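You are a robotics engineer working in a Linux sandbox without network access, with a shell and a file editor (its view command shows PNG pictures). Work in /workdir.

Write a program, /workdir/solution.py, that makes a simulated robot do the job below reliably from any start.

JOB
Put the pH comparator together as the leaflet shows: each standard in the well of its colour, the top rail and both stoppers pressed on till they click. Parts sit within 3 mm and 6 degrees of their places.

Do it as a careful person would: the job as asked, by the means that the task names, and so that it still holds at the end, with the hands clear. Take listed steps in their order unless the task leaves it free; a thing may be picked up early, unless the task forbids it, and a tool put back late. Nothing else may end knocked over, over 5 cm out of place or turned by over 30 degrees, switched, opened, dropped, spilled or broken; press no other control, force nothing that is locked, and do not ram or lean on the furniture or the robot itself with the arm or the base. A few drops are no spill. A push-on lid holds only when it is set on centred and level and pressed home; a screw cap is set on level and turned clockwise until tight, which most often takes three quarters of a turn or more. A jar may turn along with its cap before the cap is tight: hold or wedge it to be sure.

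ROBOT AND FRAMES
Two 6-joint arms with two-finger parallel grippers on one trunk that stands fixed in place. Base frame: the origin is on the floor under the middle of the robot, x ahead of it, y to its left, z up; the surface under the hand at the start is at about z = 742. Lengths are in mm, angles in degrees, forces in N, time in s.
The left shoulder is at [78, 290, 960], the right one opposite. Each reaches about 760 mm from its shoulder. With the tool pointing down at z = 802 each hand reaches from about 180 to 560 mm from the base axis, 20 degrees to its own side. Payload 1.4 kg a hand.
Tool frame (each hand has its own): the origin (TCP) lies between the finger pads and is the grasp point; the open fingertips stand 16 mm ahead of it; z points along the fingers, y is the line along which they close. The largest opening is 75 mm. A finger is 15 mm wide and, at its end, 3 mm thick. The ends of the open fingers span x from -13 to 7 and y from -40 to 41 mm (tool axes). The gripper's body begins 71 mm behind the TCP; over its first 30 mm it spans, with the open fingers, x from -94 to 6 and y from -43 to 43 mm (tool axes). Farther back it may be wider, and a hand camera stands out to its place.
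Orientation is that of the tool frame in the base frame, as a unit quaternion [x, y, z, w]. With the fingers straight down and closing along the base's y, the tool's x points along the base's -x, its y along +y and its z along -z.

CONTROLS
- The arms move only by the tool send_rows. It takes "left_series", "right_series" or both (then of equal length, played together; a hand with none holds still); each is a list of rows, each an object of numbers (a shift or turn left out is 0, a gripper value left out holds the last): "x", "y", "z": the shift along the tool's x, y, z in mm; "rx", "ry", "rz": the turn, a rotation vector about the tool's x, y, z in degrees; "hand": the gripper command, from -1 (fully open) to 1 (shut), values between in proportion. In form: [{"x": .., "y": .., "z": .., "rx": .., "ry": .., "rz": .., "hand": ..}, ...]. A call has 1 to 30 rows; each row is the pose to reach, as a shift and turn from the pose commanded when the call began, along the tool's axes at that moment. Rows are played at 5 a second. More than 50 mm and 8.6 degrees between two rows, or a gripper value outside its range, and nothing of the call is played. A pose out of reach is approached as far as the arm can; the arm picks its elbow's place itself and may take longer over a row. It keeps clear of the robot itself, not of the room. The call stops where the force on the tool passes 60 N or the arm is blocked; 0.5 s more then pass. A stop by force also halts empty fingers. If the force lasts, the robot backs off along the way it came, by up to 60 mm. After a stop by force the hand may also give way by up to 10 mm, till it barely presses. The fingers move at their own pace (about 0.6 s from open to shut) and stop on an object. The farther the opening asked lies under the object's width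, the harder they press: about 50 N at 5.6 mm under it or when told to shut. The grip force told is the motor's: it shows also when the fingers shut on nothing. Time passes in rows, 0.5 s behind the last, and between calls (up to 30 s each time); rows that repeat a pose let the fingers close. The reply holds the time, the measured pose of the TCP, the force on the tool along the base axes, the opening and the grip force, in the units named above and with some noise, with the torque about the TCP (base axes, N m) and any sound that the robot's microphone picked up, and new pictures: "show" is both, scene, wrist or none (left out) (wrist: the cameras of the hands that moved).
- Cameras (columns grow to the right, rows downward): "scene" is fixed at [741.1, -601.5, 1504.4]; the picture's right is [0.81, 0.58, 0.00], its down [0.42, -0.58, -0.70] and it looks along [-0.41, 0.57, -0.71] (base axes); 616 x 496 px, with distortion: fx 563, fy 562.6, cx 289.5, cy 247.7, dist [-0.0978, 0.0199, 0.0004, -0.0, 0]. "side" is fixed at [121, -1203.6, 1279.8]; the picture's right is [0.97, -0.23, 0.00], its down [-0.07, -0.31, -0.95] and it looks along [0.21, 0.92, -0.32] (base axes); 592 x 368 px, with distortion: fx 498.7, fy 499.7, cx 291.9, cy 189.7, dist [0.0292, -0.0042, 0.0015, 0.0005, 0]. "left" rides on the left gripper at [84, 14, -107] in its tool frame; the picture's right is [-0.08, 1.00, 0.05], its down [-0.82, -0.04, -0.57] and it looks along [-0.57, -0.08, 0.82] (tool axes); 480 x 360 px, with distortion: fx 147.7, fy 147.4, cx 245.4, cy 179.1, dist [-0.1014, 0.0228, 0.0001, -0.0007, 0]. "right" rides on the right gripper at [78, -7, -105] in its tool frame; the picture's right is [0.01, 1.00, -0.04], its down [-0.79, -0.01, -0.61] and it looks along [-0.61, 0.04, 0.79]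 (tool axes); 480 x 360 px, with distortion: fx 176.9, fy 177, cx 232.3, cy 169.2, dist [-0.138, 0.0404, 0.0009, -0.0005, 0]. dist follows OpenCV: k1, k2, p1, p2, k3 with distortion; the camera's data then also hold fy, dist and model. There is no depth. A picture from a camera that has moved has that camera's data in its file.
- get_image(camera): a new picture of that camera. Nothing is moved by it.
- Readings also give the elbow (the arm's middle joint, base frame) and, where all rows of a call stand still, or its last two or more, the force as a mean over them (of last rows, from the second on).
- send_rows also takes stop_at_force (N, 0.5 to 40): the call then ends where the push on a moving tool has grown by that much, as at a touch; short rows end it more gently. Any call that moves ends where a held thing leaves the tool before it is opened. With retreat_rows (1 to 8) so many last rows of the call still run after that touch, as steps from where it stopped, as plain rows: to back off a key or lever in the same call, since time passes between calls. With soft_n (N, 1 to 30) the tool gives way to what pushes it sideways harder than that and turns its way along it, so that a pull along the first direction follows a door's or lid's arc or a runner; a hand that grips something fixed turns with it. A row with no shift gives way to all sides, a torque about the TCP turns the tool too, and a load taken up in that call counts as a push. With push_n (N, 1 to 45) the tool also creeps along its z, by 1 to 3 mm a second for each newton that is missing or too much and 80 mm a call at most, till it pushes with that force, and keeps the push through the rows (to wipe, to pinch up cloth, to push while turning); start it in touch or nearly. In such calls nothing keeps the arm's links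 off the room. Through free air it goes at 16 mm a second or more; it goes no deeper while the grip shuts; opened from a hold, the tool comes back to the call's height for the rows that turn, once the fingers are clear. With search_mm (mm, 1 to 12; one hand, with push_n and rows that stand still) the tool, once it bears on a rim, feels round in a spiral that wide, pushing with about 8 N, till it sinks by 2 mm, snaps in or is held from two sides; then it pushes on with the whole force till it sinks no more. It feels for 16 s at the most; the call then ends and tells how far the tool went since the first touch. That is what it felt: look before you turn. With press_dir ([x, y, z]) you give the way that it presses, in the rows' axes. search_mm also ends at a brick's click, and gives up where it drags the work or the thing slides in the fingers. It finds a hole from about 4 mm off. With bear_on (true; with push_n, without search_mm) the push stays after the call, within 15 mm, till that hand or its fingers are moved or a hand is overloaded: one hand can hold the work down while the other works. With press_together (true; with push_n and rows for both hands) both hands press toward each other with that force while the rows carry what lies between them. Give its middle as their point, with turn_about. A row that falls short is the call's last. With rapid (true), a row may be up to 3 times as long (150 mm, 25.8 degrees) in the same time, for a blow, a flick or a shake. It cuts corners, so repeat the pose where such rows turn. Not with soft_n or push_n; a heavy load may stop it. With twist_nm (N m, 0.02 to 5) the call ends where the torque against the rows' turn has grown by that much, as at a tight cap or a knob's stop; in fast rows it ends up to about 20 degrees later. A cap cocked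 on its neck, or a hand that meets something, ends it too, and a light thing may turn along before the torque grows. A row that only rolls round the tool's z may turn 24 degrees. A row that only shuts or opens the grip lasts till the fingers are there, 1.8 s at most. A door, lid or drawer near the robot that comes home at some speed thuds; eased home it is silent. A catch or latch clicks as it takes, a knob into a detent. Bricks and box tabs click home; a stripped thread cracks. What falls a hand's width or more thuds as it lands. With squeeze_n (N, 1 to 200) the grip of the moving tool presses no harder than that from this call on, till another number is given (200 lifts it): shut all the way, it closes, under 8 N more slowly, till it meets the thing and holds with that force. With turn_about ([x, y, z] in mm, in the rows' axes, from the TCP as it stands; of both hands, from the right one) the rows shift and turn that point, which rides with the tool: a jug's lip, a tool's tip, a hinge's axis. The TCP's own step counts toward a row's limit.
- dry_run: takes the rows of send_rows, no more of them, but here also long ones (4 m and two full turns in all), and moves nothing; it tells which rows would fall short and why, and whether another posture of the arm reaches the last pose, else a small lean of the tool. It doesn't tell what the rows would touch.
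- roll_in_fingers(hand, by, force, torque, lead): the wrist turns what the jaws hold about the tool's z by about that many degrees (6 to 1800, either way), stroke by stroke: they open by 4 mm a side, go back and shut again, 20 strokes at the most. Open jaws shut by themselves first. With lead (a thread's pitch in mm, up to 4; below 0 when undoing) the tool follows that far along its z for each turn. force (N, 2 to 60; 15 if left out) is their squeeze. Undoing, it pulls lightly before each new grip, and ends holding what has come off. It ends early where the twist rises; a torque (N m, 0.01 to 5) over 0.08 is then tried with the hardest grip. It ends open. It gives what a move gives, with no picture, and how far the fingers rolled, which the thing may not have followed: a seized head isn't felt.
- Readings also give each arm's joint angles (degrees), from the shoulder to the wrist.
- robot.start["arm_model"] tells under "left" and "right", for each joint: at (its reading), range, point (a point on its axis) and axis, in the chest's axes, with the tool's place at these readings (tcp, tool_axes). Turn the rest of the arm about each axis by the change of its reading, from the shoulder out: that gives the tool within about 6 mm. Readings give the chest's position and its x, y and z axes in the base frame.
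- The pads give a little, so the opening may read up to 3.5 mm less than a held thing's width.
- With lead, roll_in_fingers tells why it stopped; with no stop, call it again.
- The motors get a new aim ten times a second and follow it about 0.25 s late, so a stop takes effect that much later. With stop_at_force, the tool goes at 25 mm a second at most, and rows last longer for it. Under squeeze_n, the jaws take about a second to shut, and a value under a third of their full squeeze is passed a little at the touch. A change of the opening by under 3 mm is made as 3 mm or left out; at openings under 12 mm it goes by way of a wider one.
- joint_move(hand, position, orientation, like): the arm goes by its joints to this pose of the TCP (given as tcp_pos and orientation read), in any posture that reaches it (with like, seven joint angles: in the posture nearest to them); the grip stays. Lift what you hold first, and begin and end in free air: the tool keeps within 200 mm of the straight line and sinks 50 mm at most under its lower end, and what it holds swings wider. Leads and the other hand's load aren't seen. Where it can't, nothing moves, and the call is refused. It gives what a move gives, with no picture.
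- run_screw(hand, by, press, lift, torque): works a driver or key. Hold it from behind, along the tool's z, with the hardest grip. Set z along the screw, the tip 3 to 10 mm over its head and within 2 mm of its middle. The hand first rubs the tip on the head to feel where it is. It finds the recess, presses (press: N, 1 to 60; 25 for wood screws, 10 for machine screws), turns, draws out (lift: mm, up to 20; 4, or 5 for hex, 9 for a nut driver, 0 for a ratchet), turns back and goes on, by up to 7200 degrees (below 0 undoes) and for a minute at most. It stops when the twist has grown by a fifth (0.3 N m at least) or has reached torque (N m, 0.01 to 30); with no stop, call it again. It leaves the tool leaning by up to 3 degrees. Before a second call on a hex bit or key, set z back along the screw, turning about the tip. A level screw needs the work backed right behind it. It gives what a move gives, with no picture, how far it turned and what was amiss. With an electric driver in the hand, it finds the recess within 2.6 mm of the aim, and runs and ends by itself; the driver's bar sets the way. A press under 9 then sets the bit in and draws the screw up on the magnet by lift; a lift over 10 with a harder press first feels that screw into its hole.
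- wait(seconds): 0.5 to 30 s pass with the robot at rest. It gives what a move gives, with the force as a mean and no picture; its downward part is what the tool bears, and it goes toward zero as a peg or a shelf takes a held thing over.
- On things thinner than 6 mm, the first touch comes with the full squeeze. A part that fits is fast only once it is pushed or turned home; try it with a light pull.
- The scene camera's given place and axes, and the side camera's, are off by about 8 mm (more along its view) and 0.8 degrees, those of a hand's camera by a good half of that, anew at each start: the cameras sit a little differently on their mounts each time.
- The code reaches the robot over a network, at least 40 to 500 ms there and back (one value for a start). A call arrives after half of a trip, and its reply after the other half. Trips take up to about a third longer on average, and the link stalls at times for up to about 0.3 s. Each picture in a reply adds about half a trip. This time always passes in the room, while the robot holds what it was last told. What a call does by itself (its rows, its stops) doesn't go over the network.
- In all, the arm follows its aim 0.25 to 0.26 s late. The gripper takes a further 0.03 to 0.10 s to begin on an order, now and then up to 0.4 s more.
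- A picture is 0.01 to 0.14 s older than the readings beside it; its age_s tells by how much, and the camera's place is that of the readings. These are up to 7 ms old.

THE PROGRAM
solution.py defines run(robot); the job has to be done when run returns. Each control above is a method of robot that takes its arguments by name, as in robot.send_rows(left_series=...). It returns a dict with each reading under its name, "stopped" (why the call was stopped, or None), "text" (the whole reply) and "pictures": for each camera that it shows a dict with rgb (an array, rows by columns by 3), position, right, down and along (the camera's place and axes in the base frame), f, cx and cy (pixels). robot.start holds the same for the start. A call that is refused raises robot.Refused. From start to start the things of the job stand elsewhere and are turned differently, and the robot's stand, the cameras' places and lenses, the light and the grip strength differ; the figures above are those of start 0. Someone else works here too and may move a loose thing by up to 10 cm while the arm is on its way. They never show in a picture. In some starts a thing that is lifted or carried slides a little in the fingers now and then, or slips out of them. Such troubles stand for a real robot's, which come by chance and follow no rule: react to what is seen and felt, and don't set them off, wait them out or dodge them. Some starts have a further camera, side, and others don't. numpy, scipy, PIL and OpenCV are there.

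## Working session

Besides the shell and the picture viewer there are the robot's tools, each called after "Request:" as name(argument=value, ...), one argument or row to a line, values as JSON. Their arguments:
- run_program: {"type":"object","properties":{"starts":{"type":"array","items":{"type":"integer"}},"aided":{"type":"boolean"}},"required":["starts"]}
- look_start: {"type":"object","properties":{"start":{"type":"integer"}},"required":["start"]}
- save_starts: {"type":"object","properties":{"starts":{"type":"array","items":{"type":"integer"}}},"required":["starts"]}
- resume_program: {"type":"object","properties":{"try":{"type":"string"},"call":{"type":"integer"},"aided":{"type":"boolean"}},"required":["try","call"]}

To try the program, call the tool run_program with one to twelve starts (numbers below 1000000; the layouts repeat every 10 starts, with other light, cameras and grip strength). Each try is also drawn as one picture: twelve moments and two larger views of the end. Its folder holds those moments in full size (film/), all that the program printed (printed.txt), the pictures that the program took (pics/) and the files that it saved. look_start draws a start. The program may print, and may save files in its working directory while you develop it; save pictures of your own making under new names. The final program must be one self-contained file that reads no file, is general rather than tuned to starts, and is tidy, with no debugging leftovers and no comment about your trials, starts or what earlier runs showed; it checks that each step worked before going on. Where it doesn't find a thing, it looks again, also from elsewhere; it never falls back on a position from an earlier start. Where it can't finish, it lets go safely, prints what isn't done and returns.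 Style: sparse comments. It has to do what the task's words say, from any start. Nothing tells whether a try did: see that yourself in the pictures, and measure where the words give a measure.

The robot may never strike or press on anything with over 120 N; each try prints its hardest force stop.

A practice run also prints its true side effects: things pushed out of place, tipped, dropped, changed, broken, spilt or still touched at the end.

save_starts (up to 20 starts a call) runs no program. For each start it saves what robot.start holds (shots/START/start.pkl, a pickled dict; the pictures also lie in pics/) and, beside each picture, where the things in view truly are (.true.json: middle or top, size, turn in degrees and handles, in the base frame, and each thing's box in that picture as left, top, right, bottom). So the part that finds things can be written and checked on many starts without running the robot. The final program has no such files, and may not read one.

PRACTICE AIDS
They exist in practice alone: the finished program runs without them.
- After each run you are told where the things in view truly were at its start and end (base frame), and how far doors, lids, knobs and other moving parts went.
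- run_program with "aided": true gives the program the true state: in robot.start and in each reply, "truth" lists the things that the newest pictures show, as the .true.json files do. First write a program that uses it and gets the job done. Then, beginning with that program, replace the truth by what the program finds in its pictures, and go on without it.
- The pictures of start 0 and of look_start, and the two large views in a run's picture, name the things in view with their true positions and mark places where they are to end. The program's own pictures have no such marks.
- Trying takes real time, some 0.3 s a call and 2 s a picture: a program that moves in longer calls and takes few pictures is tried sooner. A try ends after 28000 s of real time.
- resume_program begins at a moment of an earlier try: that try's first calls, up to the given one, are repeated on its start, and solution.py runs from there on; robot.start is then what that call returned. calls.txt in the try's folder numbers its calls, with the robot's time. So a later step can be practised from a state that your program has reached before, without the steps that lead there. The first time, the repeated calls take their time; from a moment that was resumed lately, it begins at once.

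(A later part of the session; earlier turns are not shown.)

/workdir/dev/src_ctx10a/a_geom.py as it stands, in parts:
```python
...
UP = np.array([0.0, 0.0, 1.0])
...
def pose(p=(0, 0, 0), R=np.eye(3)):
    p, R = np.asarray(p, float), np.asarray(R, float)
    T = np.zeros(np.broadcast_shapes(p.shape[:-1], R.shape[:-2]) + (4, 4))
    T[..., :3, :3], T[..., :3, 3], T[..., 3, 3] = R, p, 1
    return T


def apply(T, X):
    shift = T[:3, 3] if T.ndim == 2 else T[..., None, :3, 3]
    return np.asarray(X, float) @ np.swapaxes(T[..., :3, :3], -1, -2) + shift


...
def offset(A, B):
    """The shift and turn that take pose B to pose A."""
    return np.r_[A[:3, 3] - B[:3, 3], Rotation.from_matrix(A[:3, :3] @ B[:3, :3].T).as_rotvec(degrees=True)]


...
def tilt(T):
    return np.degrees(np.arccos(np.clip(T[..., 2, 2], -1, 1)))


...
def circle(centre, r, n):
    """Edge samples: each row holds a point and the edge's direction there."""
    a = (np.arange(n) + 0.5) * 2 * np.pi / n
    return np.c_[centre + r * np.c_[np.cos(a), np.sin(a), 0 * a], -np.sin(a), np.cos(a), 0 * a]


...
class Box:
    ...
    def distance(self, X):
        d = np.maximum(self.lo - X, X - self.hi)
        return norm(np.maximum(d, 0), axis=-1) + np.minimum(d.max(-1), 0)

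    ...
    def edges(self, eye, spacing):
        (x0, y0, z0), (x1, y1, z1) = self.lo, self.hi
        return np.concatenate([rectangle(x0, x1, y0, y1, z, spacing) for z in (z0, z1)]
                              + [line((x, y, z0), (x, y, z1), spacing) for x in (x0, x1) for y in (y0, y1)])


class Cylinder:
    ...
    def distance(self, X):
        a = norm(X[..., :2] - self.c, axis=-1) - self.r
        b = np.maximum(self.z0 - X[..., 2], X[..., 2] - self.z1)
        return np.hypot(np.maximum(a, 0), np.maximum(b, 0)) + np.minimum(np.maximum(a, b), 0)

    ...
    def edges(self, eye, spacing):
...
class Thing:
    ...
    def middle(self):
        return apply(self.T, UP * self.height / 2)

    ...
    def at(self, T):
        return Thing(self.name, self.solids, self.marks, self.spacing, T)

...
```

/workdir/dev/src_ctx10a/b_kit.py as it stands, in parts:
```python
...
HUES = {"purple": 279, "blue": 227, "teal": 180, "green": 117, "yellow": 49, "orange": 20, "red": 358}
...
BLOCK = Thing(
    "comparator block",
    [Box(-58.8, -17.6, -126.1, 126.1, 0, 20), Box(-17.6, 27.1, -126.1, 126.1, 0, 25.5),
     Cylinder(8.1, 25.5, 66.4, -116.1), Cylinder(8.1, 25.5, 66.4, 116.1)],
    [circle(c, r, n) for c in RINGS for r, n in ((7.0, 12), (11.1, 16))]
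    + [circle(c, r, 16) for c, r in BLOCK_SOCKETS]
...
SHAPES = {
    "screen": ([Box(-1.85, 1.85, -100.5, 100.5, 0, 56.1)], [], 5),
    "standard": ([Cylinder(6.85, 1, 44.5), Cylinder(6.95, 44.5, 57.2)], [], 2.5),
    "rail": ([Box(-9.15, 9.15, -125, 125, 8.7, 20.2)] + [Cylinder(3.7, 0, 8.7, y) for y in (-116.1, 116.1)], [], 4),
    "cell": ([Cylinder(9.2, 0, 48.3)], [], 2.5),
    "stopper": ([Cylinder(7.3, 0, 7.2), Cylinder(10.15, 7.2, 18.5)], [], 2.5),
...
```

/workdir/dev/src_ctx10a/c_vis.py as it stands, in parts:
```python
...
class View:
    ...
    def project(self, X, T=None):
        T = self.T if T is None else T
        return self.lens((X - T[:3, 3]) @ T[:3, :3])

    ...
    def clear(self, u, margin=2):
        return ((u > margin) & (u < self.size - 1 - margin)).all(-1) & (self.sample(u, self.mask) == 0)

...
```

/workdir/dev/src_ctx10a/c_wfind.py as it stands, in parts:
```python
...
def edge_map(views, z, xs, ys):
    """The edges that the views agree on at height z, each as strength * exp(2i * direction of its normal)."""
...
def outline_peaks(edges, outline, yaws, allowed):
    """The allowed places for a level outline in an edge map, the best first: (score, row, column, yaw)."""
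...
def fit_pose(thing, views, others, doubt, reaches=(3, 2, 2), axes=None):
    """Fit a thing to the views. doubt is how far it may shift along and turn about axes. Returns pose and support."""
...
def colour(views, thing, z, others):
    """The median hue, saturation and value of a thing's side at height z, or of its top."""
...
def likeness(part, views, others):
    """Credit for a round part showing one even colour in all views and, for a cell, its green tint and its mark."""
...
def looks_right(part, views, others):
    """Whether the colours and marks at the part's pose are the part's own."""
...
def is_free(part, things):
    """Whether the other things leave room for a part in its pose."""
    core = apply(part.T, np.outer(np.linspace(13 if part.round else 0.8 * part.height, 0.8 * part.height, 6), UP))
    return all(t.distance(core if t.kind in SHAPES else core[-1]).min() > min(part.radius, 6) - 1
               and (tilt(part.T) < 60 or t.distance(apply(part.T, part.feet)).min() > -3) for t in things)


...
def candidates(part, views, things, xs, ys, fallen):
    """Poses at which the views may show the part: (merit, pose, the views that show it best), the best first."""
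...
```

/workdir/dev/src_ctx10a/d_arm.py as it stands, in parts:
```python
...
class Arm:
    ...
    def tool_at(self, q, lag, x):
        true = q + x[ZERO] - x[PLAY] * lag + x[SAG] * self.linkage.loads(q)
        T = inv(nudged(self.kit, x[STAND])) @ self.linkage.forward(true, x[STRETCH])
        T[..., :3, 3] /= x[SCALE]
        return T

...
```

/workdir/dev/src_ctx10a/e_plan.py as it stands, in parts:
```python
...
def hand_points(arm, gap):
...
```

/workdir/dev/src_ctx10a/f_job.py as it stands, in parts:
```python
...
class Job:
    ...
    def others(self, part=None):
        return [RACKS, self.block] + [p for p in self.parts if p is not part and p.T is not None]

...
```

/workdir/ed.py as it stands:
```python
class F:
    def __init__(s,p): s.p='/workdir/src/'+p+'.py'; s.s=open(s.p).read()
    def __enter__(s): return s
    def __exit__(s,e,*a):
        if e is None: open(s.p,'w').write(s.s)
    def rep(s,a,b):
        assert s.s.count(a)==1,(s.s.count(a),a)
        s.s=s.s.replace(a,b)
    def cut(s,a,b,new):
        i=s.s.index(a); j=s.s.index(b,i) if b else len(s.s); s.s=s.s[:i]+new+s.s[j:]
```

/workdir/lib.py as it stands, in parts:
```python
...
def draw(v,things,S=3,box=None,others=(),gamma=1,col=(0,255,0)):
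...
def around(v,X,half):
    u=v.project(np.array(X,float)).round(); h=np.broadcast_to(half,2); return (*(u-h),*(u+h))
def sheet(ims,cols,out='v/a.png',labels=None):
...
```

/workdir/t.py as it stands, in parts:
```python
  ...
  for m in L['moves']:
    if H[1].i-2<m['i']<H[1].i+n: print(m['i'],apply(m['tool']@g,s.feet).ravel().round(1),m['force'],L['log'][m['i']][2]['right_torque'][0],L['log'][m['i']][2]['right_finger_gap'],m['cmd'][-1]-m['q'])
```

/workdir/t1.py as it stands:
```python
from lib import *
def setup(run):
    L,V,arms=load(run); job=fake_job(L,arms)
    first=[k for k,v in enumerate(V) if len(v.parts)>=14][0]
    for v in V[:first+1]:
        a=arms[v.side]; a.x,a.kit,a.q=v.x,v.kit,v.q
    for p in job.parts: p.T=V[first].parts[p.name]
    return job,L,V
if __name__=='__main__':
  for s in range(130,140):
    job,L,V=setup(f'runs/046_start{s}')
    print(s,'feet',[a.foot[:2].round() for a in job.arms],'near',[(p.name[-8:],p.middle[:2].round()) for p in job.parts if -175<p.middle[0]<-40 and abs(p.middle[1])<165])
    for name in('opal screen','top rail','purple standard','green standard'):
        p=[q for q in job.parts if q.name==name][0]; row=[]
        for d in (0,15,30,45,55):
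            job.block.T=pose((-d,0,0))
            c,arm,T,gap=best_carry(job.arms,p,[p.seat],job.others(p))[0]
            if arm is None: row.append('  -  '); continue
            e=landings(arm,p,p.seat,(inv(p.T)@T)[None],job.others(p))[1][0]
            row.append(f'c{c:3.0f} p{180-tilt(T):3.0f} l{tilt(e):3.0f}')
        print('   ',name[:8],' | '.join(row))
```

```bash
cd /workdir && sh o.sh 050_start151 | grep -n "found\|outer cell\|stopper" | grep -v "no hand reaches" | cut -c1-170; sed -n 1,242p src/c_wfind.py
```

```text
1:found [125 -103 2] 90 90
122:outer cell: no hand can take it from there
123:found [-238 -536 1] 90 -90
124:outer cell right 0 25 relay 1.4 check [-1.3 -0.8 0.1] 0.19 0 2.4 2.2 1.5 outer cell: it wasn't between the fingers
125:found [126 -91 2] 90 -91
174:outer cell: no hand can take it from there
175:found [117 -97 9] 90 -270
224:outer cell: no hand can take it from there
225:found [126 -105 2] 90 -90
274:outer cell: no hand can take it from there
275:found [126 -101 2] 90 90
324:outer cell: no hand can take it from there
325:found [125 -40 2] 90 -90
374:outer cell: no hand can take it from there
375:found [-116 240 34] 90 0
376:outer cell left 0 23 relay 0.7 check [1.2 3.3 0] 0.27 0.72 1.0 outer cell: it wasn't between the fingers
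377:found [-26 298 34] 92 0
378:outer cell left 2 26 relay 1.3 check [0.4 -5.6 1] 0.33 0.7 0.8 outer cell: it wasn't between the fingers
379:found [-75 296 29] 90 0
380:outer cell left 0 25 relay 2.3 0.8 check [0.9 -1.3 -0.1] 0.31 0.7 0.7 outer cell: it wasn't between the fingers
381:found [-76 240 33] 89 0
382:outer cell left 33 26 relay 0.9 check [-5.3 -5.8 0.2] 0.38 0.68 0.6 outer cell: it wasn't between the fingers
383:found [-104 -283 39] 0 0
384:outer cell right 45 8 1.1 check [4.1 0.8 0] 0.21 0.65 1.6 0.5 gap 17.1 off [-0.5 -0.4 -0.2]
389:middle stopper right 39 8 1.4 check [0 -0.2 0] 0.59 0.59 1.0 gap 19.4 off [1 -0.3 -0.3]
399:outer stopper right 45 9 1.0 check [0 0 0] 0.0 0.63 outer stopper: it isn't where it was
400:found [-113 -385 2] 0 0
401:outer stopper right 45 9 1.2 check [0.8 -0.4 0] 0.43 0.57 1.1 gap 18.6 off [1.1 -1 -0.1]
# ---------------------------------------------------------------- finding parts

def edge_map(views, z, xs, ys):
    """The edges that the views agree on at height z, each as strength * exp(2i * direction of its normal)."""
    total, weight = np.zeros((len(xs), len(ys)), np.complex64), np.full((len(xs), len(ys)), 0.03, np.float32)
    for view in views:
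        i, j = (np.flatnonzero(abs(g - e) < 1.3 * view.eye[2]) for g, e in zip((xs, ys), view.eye))
        i, j = i[:len(i) // 5 * 5], j[:len(j) // 5 * 5]
        if len(i) and len(j):
            X = np.stack(np.broadcast_arrays(xs[i[2::5], None], ys[j[2::5]], z), -1)
            u, far = view.project(X), norm(view.eye - X, axis=-1)
            w = view.clear(u, 6) * ((view.eye[2] - z) / far) ** 2 * (200 / far) ** 2
            w = w * cv2.erode((w > 0).astype(np.uint8), None, borderValue=0)
            u, w = (cv2.resize(a.astype(np.float32), (len(j), len(i))) for a in (u, w))
            top = cv2.remap(view.image, u, None, cv2.INTER_LINEAR)
            g = np.square(cv2.Sobel(top, -1, 0, 1) + 1j * cv2.Sobel(top, -1, 1, 0)).sum(-1)
            window = np.s_[i[0]:i[-1] + 1, j[0]:j[-1] + 1]
            total[window] += w * g / (abs(g) + 50 ** 2)
            weight[window] += w
    return total / weight


def outline_peaks(edges, outline, yaws, allowed):
    """The allowed places for a level outline in an edge map, the best first: (score, row, column, yaw)."""
    best, angle = np.zeros(edges.shape, np.float32), np.zeros(edges.shape)
    half = int(abs(outline[:, :2]).max() * 1.1) + 2
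    for yaw in yaws:
        R, kernel = about(2, yaw), np.zeros((2 * half + 1,) * 2, np.complex64)
        cells = np.round(outline[:, :3] @ R.T).astype(int) + half
        np.add.at(kernel, (cells[:, 0], cells[:, 1]), -np.exp(2j * np.radians(heading(outline[:, 3:]) + yaw)))
        score = sum(cv2.filter2D(f(edges).copy(), -1, f(kernel).copy()) for f in (np.real, np.imag)) / len(outline)
        angle[score > best], best = yaw, np.maximum(best, score)
    i, j = np.nonzero((best == cv2.dilate(best, np.ones((15, 15)))) & (best > 0.11) & allowed)
    return sorted(zip(best[i, j], i, j, angle[i, j]), reverse=True)


def fit_pose(thing, views, others, doubt, reaches=(3, 2, 2), axes=None):
    """Fit a thing to the views. doubt is how far it may shift along and turn about axes. Returns pose and support."""
    axes = pose(thing.T[:3, 3]) if axes is None else axes
    local, prior, v = inv(axes) @ thing.T, np.diag(np.maximum(doubt, 1e-3) ** -2.0), np.zeros(6)
    for reach in reaches:
        found = [Matches(view, thing.at(axes @ nudged(pose(), v) @ local), others, reach) for view in views]
        r, A = jacobian(lambda x: np.concatenate([m.residual(axes @ nudged(pose(), x) @ local) for m in found]), v)
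        v = v - np.linalg.solve(A.T @ A + prior, A.T @ r + prior @ v)
    return axes @ nudged(pose(), v) @ local, sum(m.weight.sum() for m in found) / (len(r) + 10)


def refit(thing, views, others, axes, guesses):
    """The best fit from several guesses, each a nudge along and about axes, its doubt and a handicap."""
    fits = [fit_pose(thing.at(axes @ nudged(pose(), v) @ inv(axes) @ thing.T), views, others, doubt, (4, 3, 2, 2), axes)
            for v, doubt, _ in guesses]
    return fits[np.argmax([fit[1] - guess[2] for fit, guess in zip(fits, guesses)])]


def colour(views, thing, z, others):
    """The median hue, saturation and value of a thing's side at height z, or of its top."""
    found = []
    for view in views:
        eye = apply(inv(thing.T), view.eye) - z * UP
        toward = eye * [1, thing.round, 0]
        toward /= norm(toward) + 1e-9
        if z >= thing.height or toward @ eye > 0.3 * norm(eye):
            X = apply(thing.T, [z * UP + toward * thing.radius * (z < thing.height)])
            found += list(view.sample(view.project(X))[view.sees(X, others)])
    return cv2.cvtColor(np.float32([[np.median(found or [(0, 0, 0)], axis=0)]]), cv2.COLOR_RGB2HSV)[0, 0]


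def slid_by(view, standard):
    """How much lower than it is thought to be a standard's coloured body is seen to begin under its cap."""
    toward, slides = apply(inv(standard.T), view.eye) * [1, 1, 0], np.arange(0, 24, 0.5)
    X = np.outer(standard.solids[0].z1 - slides, UP) + standard.radius * toward / norm(toward)
    rgb = view.sample(view.project(apply(standard.T, X)))
    tint = np.minimum(hue_strength(rgb, HUES[standard.name.split()[0]]) / (rgb.max(-1) + 12), 0.3)
    return slides[np.cumsum((0.15 - tint) * (rgb.max(-1) > 35)).argmax()]


def graduation(views, cell, z):
    """How clearly a thin line shows round a cell at height z."""
    E, found = circle(z * UP, cell.radius, 24), [0]
    X, along = apply(cell.T, E[:, :3]), E[:, 3:] @ cell.T[:3, :3].T
    for view in views:
        u, n = view.across(X, along)
        ridge = abs(2 * view.sample(u) - view.sample(u + 1.2 * n) - view.sample(u - 1.2 * n)).mean(1)
        found += list(ridge[view.clear(u) & ~cell.hides(view.eye, X, -0.2)])
    return np.mean(found)


def upper_face(rail):
    """A frame in the middle of the rail's uppermost face with z out of it, and half of that face's width."""
    half = rail.half_width(UP)
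    extents = np.array([half, rail.radius] * 2)
    faces = rail.T @ pose((rail.height - half) * UP, about(1, (0, 90, 180, 270))) @ pose(np.outer(extents, UP))
    k = faces[:, 2, 2].argmax()
    return faces[k], extents[k - 1]


def blemishes(rail, views, others):
    """How clearly edges run across and along the rail's uppermost face, which in its true pose has none."""
    face, half = upper_face(rail)
    X = apply(face, grid(np.linspace(-1, 1, 7) * (half - 5), np.linspace(-119, 119, 240), (0,)).T).reshape(7, -1, 3)
    worst = []
    for k, facing in enumerate((0.2, 0.6)):
        seen = np.array([view.sees(X, others) & ((view.eye - X) @ face[:3, 2] > facing * norm(view.eye - X, axis=-1))
                         for view in views])
        edges = seen * [view.contrast(*view.across(X, face[:3, k])) for view in views]
        worst.append((edges.sum((0, k + 1)) / (seen.sum((0, k + 1)) + 1)).max())
    return np.array(worst)


def rail_likeness(rail, views, others):
    """Credit for the rail showing a plain face, being sunk into nothing and, once rolled over, showing its pins."""
    body, *pins = (apply(rail.T, solid.edges(UP, 3)[:, :3]) for solid in rail.solids)
    X = np.concatenate([body, *pins])
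    ground = TABLE_Z * (BOARD.distance(X * [1, 1, 0]) > 0)
    sunk = max((ground - X[:, 2]).max(), *(-thing.distance(body).min() for thing in others))
    credit = -0.03 * max(0, sunk - 2) - 0.4 * np.maximum(blemishes(rail, views, others) - (0.3, 0.18), 0).sum()
    if tilt(rail.T) > 70:
        found = [0.4]
        for view in views:
            E = seen_edges(view, rail, others)
            E = E[apply(inv(rail.T), E[:, :3])[:, 2] < 7]
            found += list(view.contrast(*view.across(E[:, :3], E[:, 3:])))
        credit += 0.5 * (np.mean(found) - 0.45)
    return credit


def likeness(part, views, others):
    """Credit for a round part showing one even colour in all views and, for a cell, its green tint and its mark."""
    def green(rgb):
        return rgb @ (-1, 1.6, -0.6) / (rgb.mean(-1) + 10)

    X = apply(part.T, grid((-3, 3), (-3, 3), np.linspace(11, max(0.6 * part.height, 15), 4)).T)
    lights, tints = [], []
    for view in views:
        rgb = view.sample(view.project(X))[view.sees(X, others)]
        lights += list(rgb.mean(1))
        tints += list(green(rgb) - np.median(green(view.image[::8, ::8][view.mask[::8, ::8] == 0])))
    credit = -0.0015 * max(0, np.ptp(np.percentile(lights or [0, 255], (15, 85))) - 60)
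    if part.kind == "cell":
        upper, lower = (max(graduation(views, part, z + dz) for dz in (-0.8, 0, 0.8))
                        for z in (33.8, part.height - 33.8))
        credit += 1.5 * np.clip(np.percentile(tints or [0], 25), -0.04, 0.05) + 0.005 * np.clip(upper - lower, -8, 8)
    return credit


def looks_right(part, views, others):
    """Whether the colours and marks at the part's pose are the part's own."""
    top = part.height - 5 * (tilt(part.T) > 30)
    (hue, tint, light), side = (colour(views, part, z, others) for z in (top, 0.65 * part.height))
    if part.kind == "rail":
        along = [colour(views, part.at(part.T @ pose(0.8 * p - 3 * UP)), part.height, others)
                 for p in np.linspace(*part.feet, 5)]
        return sum(0 < light < 135 and tint * light < 16 + 0.12 * light for _, tint, light in along) >= 2
    if part.kind == "bottle":
        return tint > 0.3 and abs(wrap(hue)) < 25
    return tint < 0.26 and light > 115 and (part.kind != "standard" or side[1] > 0.33)


def sort_standards(parts):
    """Share out the poses found among the standards so that the hues seen there fit best."""
    found = [(part.T, part.hue) for part in parts if part.T is not None]
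    misfit = wrap(np.subtract.outer([hue for _, hue in found], [HUES[part.name.split()[0]] for part in parts]))
    for part in parts:
        part.T = None
    for i, j in zip(*linear_sum_assignment(np.minimum(misfit ** 2, 40 ** 2))):
        if abs(misfit[i, j]) < 25:
            parts[j].T, parts[j].hue = found[i]


def is_free(part, things):
    """Whether the other things leave room for a part in its pose."""
    core = apply(part.T, np.outer(np.linspace(13 if part.round else 0.8 * part.height, 0.8 * part.height, 6), UP))
    return all(t.distance(core if t.kind in SHAPES else core[-1]).min() > min(part.radius, 6) - 1
               and (tilt(part.T) < 60 or t.distance(apply(part.T, part.feet)).min() > -3) for t in things)


def attitudes(part, fallen):
    """The ways in which a part may rest: its poses over the ground and its top outline, with its height and yaws."""
    r, l, h = part.solids[-1 if part.round else 0].hi
    outline, yaws = (circle(0, r, 64), [0]) if part.round else (rectangle(-r, r, -l, l, 0, 1), range(0, 180, 2))
    ways = [([pose()], outline, h, yaws)]
    half = part.half_width(UP)
    lying = pose(R=about(2, np.arange(0, 360, 30))) @ pose(part.radius * UP, about(1, 90)) @ pose((half - h) * UP)
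    if fallen and part.kind == "stopper":
        ways.append(([pose(h * UP, about(1, 180)), *lying], outline, h - part.solids[0].hi[2], yaws))
    elif fallen:
        flank = rectangle(-half, half, -part.length, part.length, 0, 1)
        ways.append((lying[::6], flank, part.radius * (2 - part.round), range(0, 180, 5 if part.round else 2)))
    if fallen and part.kind == "rail":
        # On its back, or propped on its pins and an edge.
        rolled = pose(np.outer((half, 11, 11, 12, 12), UP), about(1, (180, 58, -58, 35, -35))) @ pose((half - h) * UP)
        ways.append((rolled, outline, 2 * half, yaws))
    return ways


def rough_poses(part, views, things, xs, ys, fallen):
    """Where the part's outline shows: (score, axes, pose in them, doubt along and about them)."""
    grounds = [0, TABLE_Z] + fallen * [7.5, 14.4, 22, *PERCHES.get(part.kind, ())]
    rim = BOARD.distance(np.stack(np.broadcast_arrays(xs[:, None], ys, TABLE_Z / 2), -1))
    for (poses, outline, height, yaws), ground in itertools.product(attitudes(part, fallen), grounds):
        z, allowed = ground + 1.5 * (part.kind == "rail"), rim < 3 if ground >= 0 else (rim > -3) | (not part.round)
        peaks = outline_peaks(edge_map(views, z + height, xs, ys), outline, yaws, allowed)
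        for score, i, j, yaw in peaks[:30 if part.round else 4]:
            axes = pose((xs[i], ys[j], z), about(2, yaw))
            if ground >= 0 and score < 0.25:
                continue
            spine = np.linspace(*apply(axes, part.feet), 9)
            if ground > 0 and min(thing.distance(spine).min() for thing in things) > 25:
                continue
            for rest in poses:
                propped = abs(rest[2, 2]) < 0.5 and ground > 0
                doubt = {"screen": (3, 5, 0.5, 0.3, 0, 2), "rail": (3, 5, 3, 1, 10 * (20 < tilt(rest) < 80), 2)}
                doubt = doubt.get(part.kind, (3, 3, 4 * propped, 0, 8 * propped, 10))
                yield score * (0.7 if ground > 0 else 1), axes, rest, doubt
    if fallen and part.round:
        # It may also lean in the mouth of its seat or in a socket that is too wide for it.
        sockets = HOLDER_SOCKETS + [(apply(part.seat.base.T, c), r) for c, r in BLOCK_SOCKETS]
        mouths = [(apply(part.seat.T, part.seat.depth * UP), 0)] + [(c, 8) for c, r in sockets if r > part.radius + 1]
        for (mouth, sunk), yaw, lean in itertools.product(mouths, range(0, 360, 30), (15, 30, 45)):
            rest = pose(R=about(1, lean)) @ pose(-sunk * UP)
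            yield 0.35, pose(mouth - 3 * UP, about(2, yaw)), rest, (2, 2, 3, 8, 8, 0)


def candidates(part, views, things, xs, ys, fallen):
    """Poses at which the views may show the part: (merit, pose, the views that show it best), the best first."""
    found = []
    for score, axes, rest, doubt in rough_poses(part, views, things, xs, ys, fallen):
        guess = part.at(axes @ rest)
        showing = [view for view in views if view.clear(view.project(guess.middle))]
        near = sorted(showing, key=lambda view: norm(view.eye - guess.middle))[:6]
        if near and is_free(guess, things) and (not part.round or looks_right(guess, near, things)):
            guess.T, support = fit_pose(guess, near, things, doubt, (3, 3, 2, 2)[bool(tilt(rest) < 1):], axes)
            if support > 0.15 and part.round and 5 < tilt(rest) < 60:
                guess.T, support = fit_pose(guess, near, things, doubt)
            if support > 0.15 and is_free(guess, things) and looks_right(guess, near, things):
                refuted = sum(norm((T - guess.T)[:3, 3]) < 12 and T[:3, 2] @ guess.T[:3, 2] > 0.8 for T in part.refuted)
                judge = likeness if part.round else rail_likeness
                credit = 0 if part.kind == "screen" else judge(guess, near, things)
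                found.append((support * score ** 0.3 + credit - 0.07 * refuted, guess.T, near))
    return sorted(found, key=lambda f: -f[0])
```

```bash
cd /workdir && export OMP_NUM_THREADS=1 OPENBLAS_NUM_THREADS=1; cat > t3.py <<'E'
from t1 import *
job,L,V=setup('runs/050_start151')
n=[k for k,v in enumerate(V) if len(v.parts)>0][0]; m=[k for k,v in enumerate(V) if len(v.parts)>=14][0]
print(n,m)
for p in job.parts[8:]+job.parts[:1]: print(p.name,p.middle.round(),round(tilt(p.T)))
cell=job.parts[10]; cell.T=None
xs,ys=np.arange(-290,148),np.arange(-560,480)
for views,fallen in ((V[:n],False),(V[n:m],True)):
    views=[v for k,v in enumerate(views) if v.support or k>15 or fallen]
    for merit,T,near in candidates(cell,views,job.others(),xs,ys,fallen)[:7]: print(fallen,round(merit,2),cell.at(T).middle.round(),round(tilt(T)))
    g=cell.at(pose((-100,-282,0)))
    near=sorted([v for v in views if v.clear(v.project(g.middle))],key=lambda v:norm(v.eye-g.middle))[:6]
    T,s=fit_pose(g,near,job.others(),(5,5,0,0,0,1),(5,4,3,2,2)); g.T=T
    print('true',T[:3,3],s,looks_right(g,near,job.others()),likeness(g,near,job.others()),colour(near,g,g.height,job.others()),is_free(g,job.others()))
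    print([(round(float(s),2),xs[i],ys[j]) for s,i,j,_ in outline_peaks(edge_map(views,48.3,xs,ys),circle(0,9.2,64),[0],True) if abs(xs[i]+100)<25 and abs(ys[j]+282)<25])
    if not fallen: ims=[]
    ims+=[draw(v,[],4,around(v,g.middle,32)) for v in near]
sheet(ims,6)
E
python3 t3.py
```

```text
38 69
top rail [-174.   98.    9.] 0
middle cell [-182. -216.   24.] 0
outer cell [ 125. -103.    2.] 90
middle stopper [  36. -263.    9.] 0
outer stopper [ -97. -281.    9.] 0
indicator bottle [ -52. -386.   19.] 0
opal screen [-157. -245.   29.] 0
False 0.07 [-167.  287.   24.] 0
true [ -96.26 -281.32    0.  ] 0.447582172778937 True 0.10508717781618925 [ 38.76   0.14 178.88] False
[(0.73, np.int64(-96), np.int64(-281)), (0.14, np.int64(-95), np.int64(-263)), (0.13, np.int64(-115), np.int64(-299))]
True 0.24 [ 125. -103.    2.] 90
True 0.24 [ 125. -103.    2.] 90
True 0.22 [-238.  449.    2.] 90
True 0.21 [-238.  449.    2.] 90
True 0.2 [-238.  414.    2.] 90
True 0.2 [-238.  414.    2.] 90
True 0.17 [125. 294.   2.] 90
true [ -96.86 -281.11    0.  ] 0.5070755927574305 True 0.09864176442474128 [ 35.25   0.12 185.57] False
[(0.66, np.int64(-97), np.int64(-281)), (0.15, np.int64(-112), np.int64(-285)), (0.15, np.int64(-112), np.int64(-270)), (0.14, np.int64(-109), np.int64(-259))]
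```

View /workdir/v/a.png

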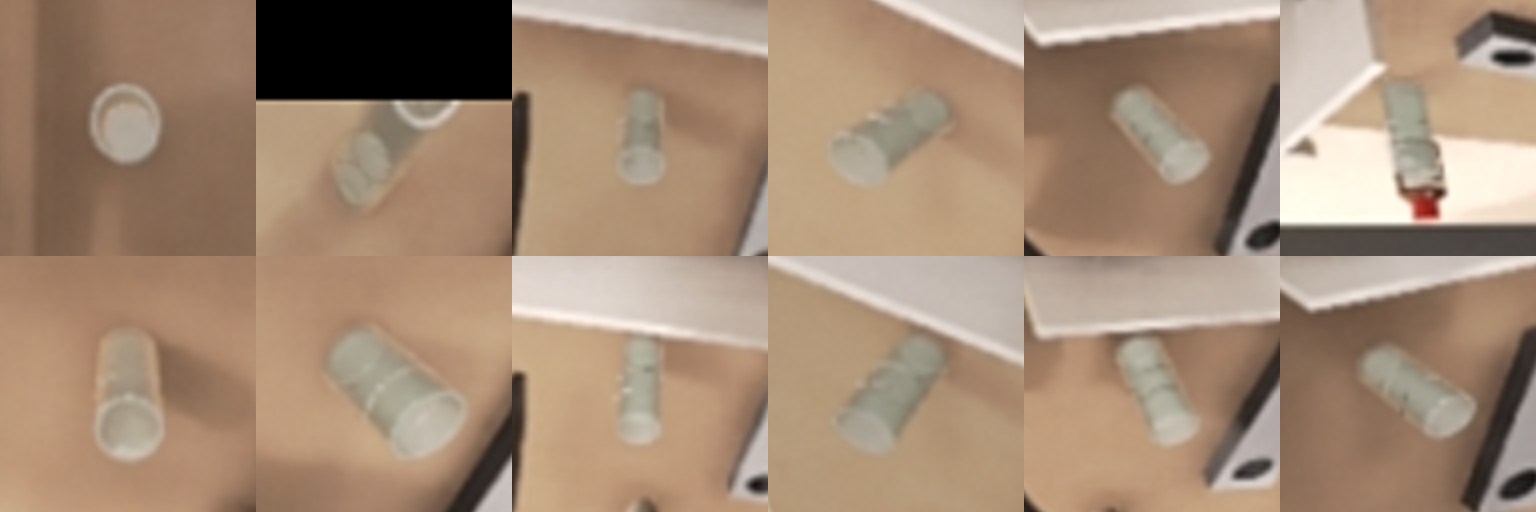

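```bash
cd /workdir && cat > e2.py <<'E'
from ed import F
with F('f_job') as f:
    f.cut('''        for kind in ("rail", "screen", "bottle", "standard", "stopper", "cell"):''','''                if wanted and merit''','''        missing = {kind: [p for p in self.parts if p.kind == kind and p.T is None] for kind in SHAPES}
        hues = [HUES[part.name.split()[0]] for part in missing["standard"]]
        # A stopper and the lower half of a cell look alike, so these two kinds compete for their places.
        for kinds in ["rail"], ["screen"], ["bottle"], ["standard"], ["stopper", "cell"]:
            found = [(*find, missing[kind]) for kind in kinds for part in missing[kind][:1]
                     for find in candidates(part, views, self.others(), xs, ys, fallen or kind == "stopper")]
            for merit, T, near, wanted in sorted(found, key=lambda find: -find[0]):
''')
with F('c_wfind') as f:
    f.rep('''(merit, pose, the views that show it best), the best first."""
    found = []
''','''(merit, pose, the views that show it best)."""
''')
    f.rep('''                found.append((support * score ** 0.3 + credit - 0.07 * refuted, guess.T, near))
    return sorted(found, key=lambda f: -f[0])
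''','''                yield support * score ** 0.3 + credit - 0.07 * refuted, guess.T, near
''')
E
python3 e2.py; export OMP_NUM_THREADS=1 OPENBLAS_NUM_THREADS=1; cat > t3.py <<'E'
from t1 import *
xs,ys=np.arange(-290,148),np.arange(-560,480)
for run in sys.argv[1:]:
    job,L,V=setup(run)
    n=[k for k,v in enumerate(V) if len(v.parts)>0][0]
    views=[v for k,v in enumerate(V[:n]) if v.support or k>15]
    old=[p.middle for p in job.parts[9:13]]
    for p in job.parts[9:13]: p.T=None
    out=[]
    for p,f in ((job.parts[9],False),(job.parts[11],True)):
        keep=[]
        for merit,T,near in sorted(candidates(p,views,job.others(),xs,ys,f),key=lambda f:-f[0]):
            c=p.at(T).middle
            if all(norm((c-k[1])[:2])>12 for k in keep): keep.append((merit,c,tilt(T)))
        out+=[(m,p.kind[0],c,t) for m,c,t in keep[:4]]
    print(run[5:],' '.join(f'{k}{m:.2f}({c[0]:.0f},{c[1]:.0f}{"/%d"%t if t>5 else ""})' for m,k,c,t in sorted(out,key=lambda o:-o[0])[:7]),flush=True)
E
(python3 t3.py runs/050_start{151,141,153,142,145,149} runs/046_start13[0-3] > v/o1.txt &  python3 t3.py runs/046_start13[4-9] runs/046_start12[01] runs/050_start{155,159} > v/o2.txt; wait); cat v/o1.txt v/o2.txt
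```

```text
050_start151 s0.61(36,-263) c0.52(-96,-281) c0.38(-182,-216) s0.21(-97,-281) s0.21(-182,-216/90) s0.19(-109,-384) c0.07(-167,287)
050_start141 s0.70(36,-263) c0.62(-97,-281) c0.48(-183,-216) s0.35(-113,-385) s0.26(-97,-281) s0.22(-183,-215/89) c0.11(-110,-387)
050_start153 s0.59(-109,-172) c0.54(-102,-334) c0.29(-207,-345) s0.28(-208,-124) s0.16(-34,306/90) s0.15(-205,-347/179) c0.08(-30,341)
050_start142 s0.68(-59,-172) s0.60(-113,-91) c0.56(-182,-67) c0.52(-125,-341) s0.19(-182,-67/90) s0.18(-125,-341/90) c0.11(-62,-172)
050_start145 s0.56(-128,-215) s0.56(-19,-170) c0.44(-56,-255) c0.43(-189,-93) s0.18(-189,-93/90) s0.16(-56,-255/89) c0.11(-127,-213)
050_start149 s0.62(-117,-247) c0.61(-104,-167) s0.52(-194,-37) c0.50(-184,-149) s0.23(-104,-167) s0.20(-183,-150/179) c0.02(-240,312)
046_start130 s0.75(-135,-151) s0.67(-109,-62) c0.61(-2,-230) c0.55(-50,-266) s0.10(-246,242/90) s0.10(-102,230)
046_start131 s0.62(36,-263) c0.58(-97,-281) s0.50(-113,-385) c0.37(-183,-216) s0.27(-97,-281) s0.21(-184,-216/179) c0.18(-5,304)
046_start132 s0.62(-59,-172) s0.59(-113,-91) c0.52(-125,-341) c0.51(-182,-68) s0.20(-125,-342/89) s0.17(-182,-69) c-0.06(-140,-352)
046_start133 s0.69(-109,-172) c0.55(-103,-334) s0.54(-208,-124) c0.33(-207,-345) s0.27(-103,-339) s0.18(-207,-345) c0.12(-193,-356)
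046_start134 s0.59(-208,-131) c0.58(-145,-124) c0.50(-10,-244) s0.39(-168,-377) s0.19(-145,-124/90) s0.13(-247,336) c0.08(-186,345)
046_start135 s0.64(-128,-215) s0.62(-19,-171) c0.53(-56,-255) c0.49(-189,-93) s0.16(-56,-256/90) s0.14(-22,-199/180) c0.11(-127,-213)
046_start136 s0.66(-20,-157) s0.65(-129,-219) c0.44(-132,-348) c0.42(11,-263) s0.17(-132,-349/89) s0.16(10,-262/179) c0.01(-148,282)
046_start137 c0.70(-98,-171) s0.60(-208,-87) s0.42(-191,-337) c0.31(-118,-382) s0.24(-98,-170) c0.16(-207,-82) s0.15(-119,-382/180)
046_start138 s0.66(-56,-291) s0.65(-172,7) c0.64(-120,-213) c0.55(53,-302) s0.25(-120,-212) s0.25(56,-302/89) c0.09(-229,375)
046_start139 c0.65(-105,-167) s0.62(-117,-247) c0.52(-184,-149) s0.50(-194,-38) s0.25(-104,-167) s0.15(-86,290/84) c0.10(-194,-38)
046_start120 s0.70(-135,-151) s0.65(-109,-62) c0.54(-2,-230) c0.50(-50,-265) s0.10(-186,-337/91) s0.09(-246,337/90)
046_start121 s0.65(35,-263) c0.61(-96,-281) c0.42(-182,-216) s0.28(-97,-281) s0.27(-113,-384) s0.20(-182,-216/179) c0.10(-110,-387)
050_start155 s0.65(-19,-171) s0.64(-128,-216) c0.58(-56,-255) c0.47(-189,-93) s0.19(-57,-256) s0.16(-148,99/90) c0.15(-204,321)
050_start159 s0.58(-117,-247) c0.57(-105,-167) s0.48(-194,-38) c0.48(-184,-149) s0.23(-104,-167) s0.18(-183,-148) c0.08(-194,-38)
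```

```bash
cd /workdir && export OMP_NUM_THREADS=1 OPENBLAS_NUM_THREADS=1; cat > t3.py <<'E'
from t1 import *
for run in sys.argv[1:]:
    job,L,V=setup(run)
    k=[k for k,v in enumerate(V) if v.held=='opal screen'][0]; v=V[k]
    print(run,[(x.i,offset(x.block,pose())[[0,1,5]].round(1),round(x.support,2)) for x in V[k-2:k+2]])
    a=[a for a in job.arms if a.side==v.side][0]; a.x=v.x; sc=job.parts[0]; B=BLOCK.at(V[k-1].block)
    E=np.concatenate([s.edges(UP,4) for s in sc.solids])[:,:3]
    for m in L['moves']:
        if V[k-2].i<m['i']<v.i:
            Ts=a.tool_at(m['cmd'],0,a.x)
            held=L['log'][m['i']][2][v.side+'_finger_gap']<5
            d=[B.distance(apply(T@v.grip,E)).min() for T in Ts]; h=[B.distance(apply(T,hand_points(a,4))).min() for T in Ts]
            print(m['i'],len(Ts),held,'screen',round(min(d)),'hand',round(min(h)),m['tool'][:3,3].round(),m['force'])
    if '152' in run: sheet([draw(x,[BLOCK.at(x.block)],1.3) for x in V[k-2:k+2]],2)
E
python3 t3.py runs/050_start152 runs/050_start132 runs/050_start142; grep -v "^[0-9]* [0-9.]* s [a-z_]*$" runs/050_start152/calls.txt | head; ls runs/050_start152
```

```text
runs/050_start152 [(135, array([-15.1,  -0.8,  -3.3]), np.float64(0.71)), (139, array([-15.1,  -0.8,  -3.3]), np.float64(0.66)), (149, array([-15.1,  -0.8,  -3.3]), 0), (152, array([-26.3,  40.2,  -7. ]), np.float64(0.67))]
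136 28 False screen 54 hand 86 [-158. -240.   89.] [-0.3  0.6  1.5]
137 10 False screen 86 hand 97 [-155. -239.   90.] [0.6 0.6 1. ]
138 10 False screen 87 hand 97 [-158. -239.   89.] [0.8 0.4 1.5]
140 6 False screen 81 hand 83 [-157. -239.   65.] [0.2 0.7 1.9]
141 10 False screen 69 hand 80 [-157. -239.   45.] [-0.5  0.6  1.8]
143 9 True screen 69 hand 76 [-160. -239.   73.] [ 0.5  0.3 -2.2]
144 11 True screen 77 hand 97 [-164. -239.  138.] [-0.7  0.6 -2.4]
146 51 True screen -7 hand 37 [ -2.  -6. 114.] [-6.9 -0.3 -0.3]
147 10 True screen 11 hand 37 [ -1.  -7. 112.] [2.  0.  0.7]
148 10 True screen 12 hand 39 [ -1.  -6. 117.] [-2.4 -0.5  0.3]
runs/050_start132 [(113, array([-15. ,  -0.7,  -5.2]), np.float64(0.75)), (116, array([-15. ,  -0.7,  -5.2]), np.float64(0.65)), (128, array([-15. ,  -0.7,  -5.2]), 0), (131, array([-20.8,  40.1,  -7.2]), np.float64(0.73))]
114 28 False screen 51 hand 82 [-157. -241.   90.] [0.8 0.7 0.9]
115 10 False screen 83 hand 91 [-155. -240.   91.] [0.1 0.7 1.8]
117 6 False screen 80 hand 75 [-157. -241.   65.] [-0.5  0.1  2.1]
118 10 False screen 66 hand 76 [-156. -240.   45.] [-0.6  0.7  1.2]
120 9 True screen 66 hand 71 [-158. -239.   74.] [ 0.3  0.  -2.8]
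121 11 True screen 73 hand 93 [-160. -239.  139.] [ 0.5  0.5 -2.2]
123 50 True screen -3 hand 50 [ -1.  -6. 118.] [ 8.5 -0.3 -0.1]
124 10 True screen 10 hand 39 [ -2.  -6. 107.] [ 2.2 -0.3  1.2]
125 10 True screen 12 hand 44 [  1.  -7. 124.] [-1.3  0.9  0.5]
126 10 True screen 11 hand 42 [ -4.  -8. 112.] [-6.2  0.1 -0.6]
127 10 True screen 13 hand 43 [  0.  -7. 121.] [-3.  -0.9  0.1]
runs/050_start142 [(112, array([-17.8,  -1.4,  -6.2]), np.float64(0.69)), (115, array([-17.8,  -1.4,  -6.2]), np.float64(0.68)), (130, array([-17.8,  -1. ,  -6.2]), np.float64(0.7)), (132, array([-17.7,  -0.9,  -6.2]), np.float64(0.66))]
113 28 False screen 52 hand 82 [-157. -241.   89.] [0.6 0.4 1.9]
114 10 False screen 78 hand 96 [-156. -240.   91.] [-0.2  0.5  2. ]
116 6 False screen 76 hand 75 [-156. -241.   67.] [ 0.3 -0.1  0.8]
117 10 False screen 62 hand 73 [-156. -238.   46.] [0.4 1.1 1.9]
118 10 False screen 62 hand 72 [-156. -239.   46.] [-0.7  2.   1.4]
120 9 True screen 62 hand 75 [-158. -239.   74.] [-0.5 -0.4 -3.4]
121 11 True screen 70 hand 101 [-160. -239.  139.] [ 0.7 -0.2 -2.5]
123 50 True screen -4 hand 44 [ -6. -10. 110.] [ 0.1 -0.2 -1. ]
124 10 True screen 11 hand 47 [ -5. -10. 108.] [1.4 0.1 0.7]
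125 10 True screen 13 hand 53 [ -7.  -8. 113.] [-7.5  0.3 -0.2]
126 10 True screen 15 hand 56 [ -4.  -7. 115.] [-0.5  0.3 -0.2]
127 10 True screen 15 hand 57 [ -2.  -8. 125.] [-1.8  0.8 -0.3]
128 10 True screen 14 hand 56 [ -1.  -9. 129.] [-0.7  0.2  1.5]
129 10 True screen 13 hand 53 [ -2.  -8. 121.] [-2.9 -0.2  0. ]
calls.txt
film
film.png
log.pkl
out.txt
pics
printed.txt
solution.py
```

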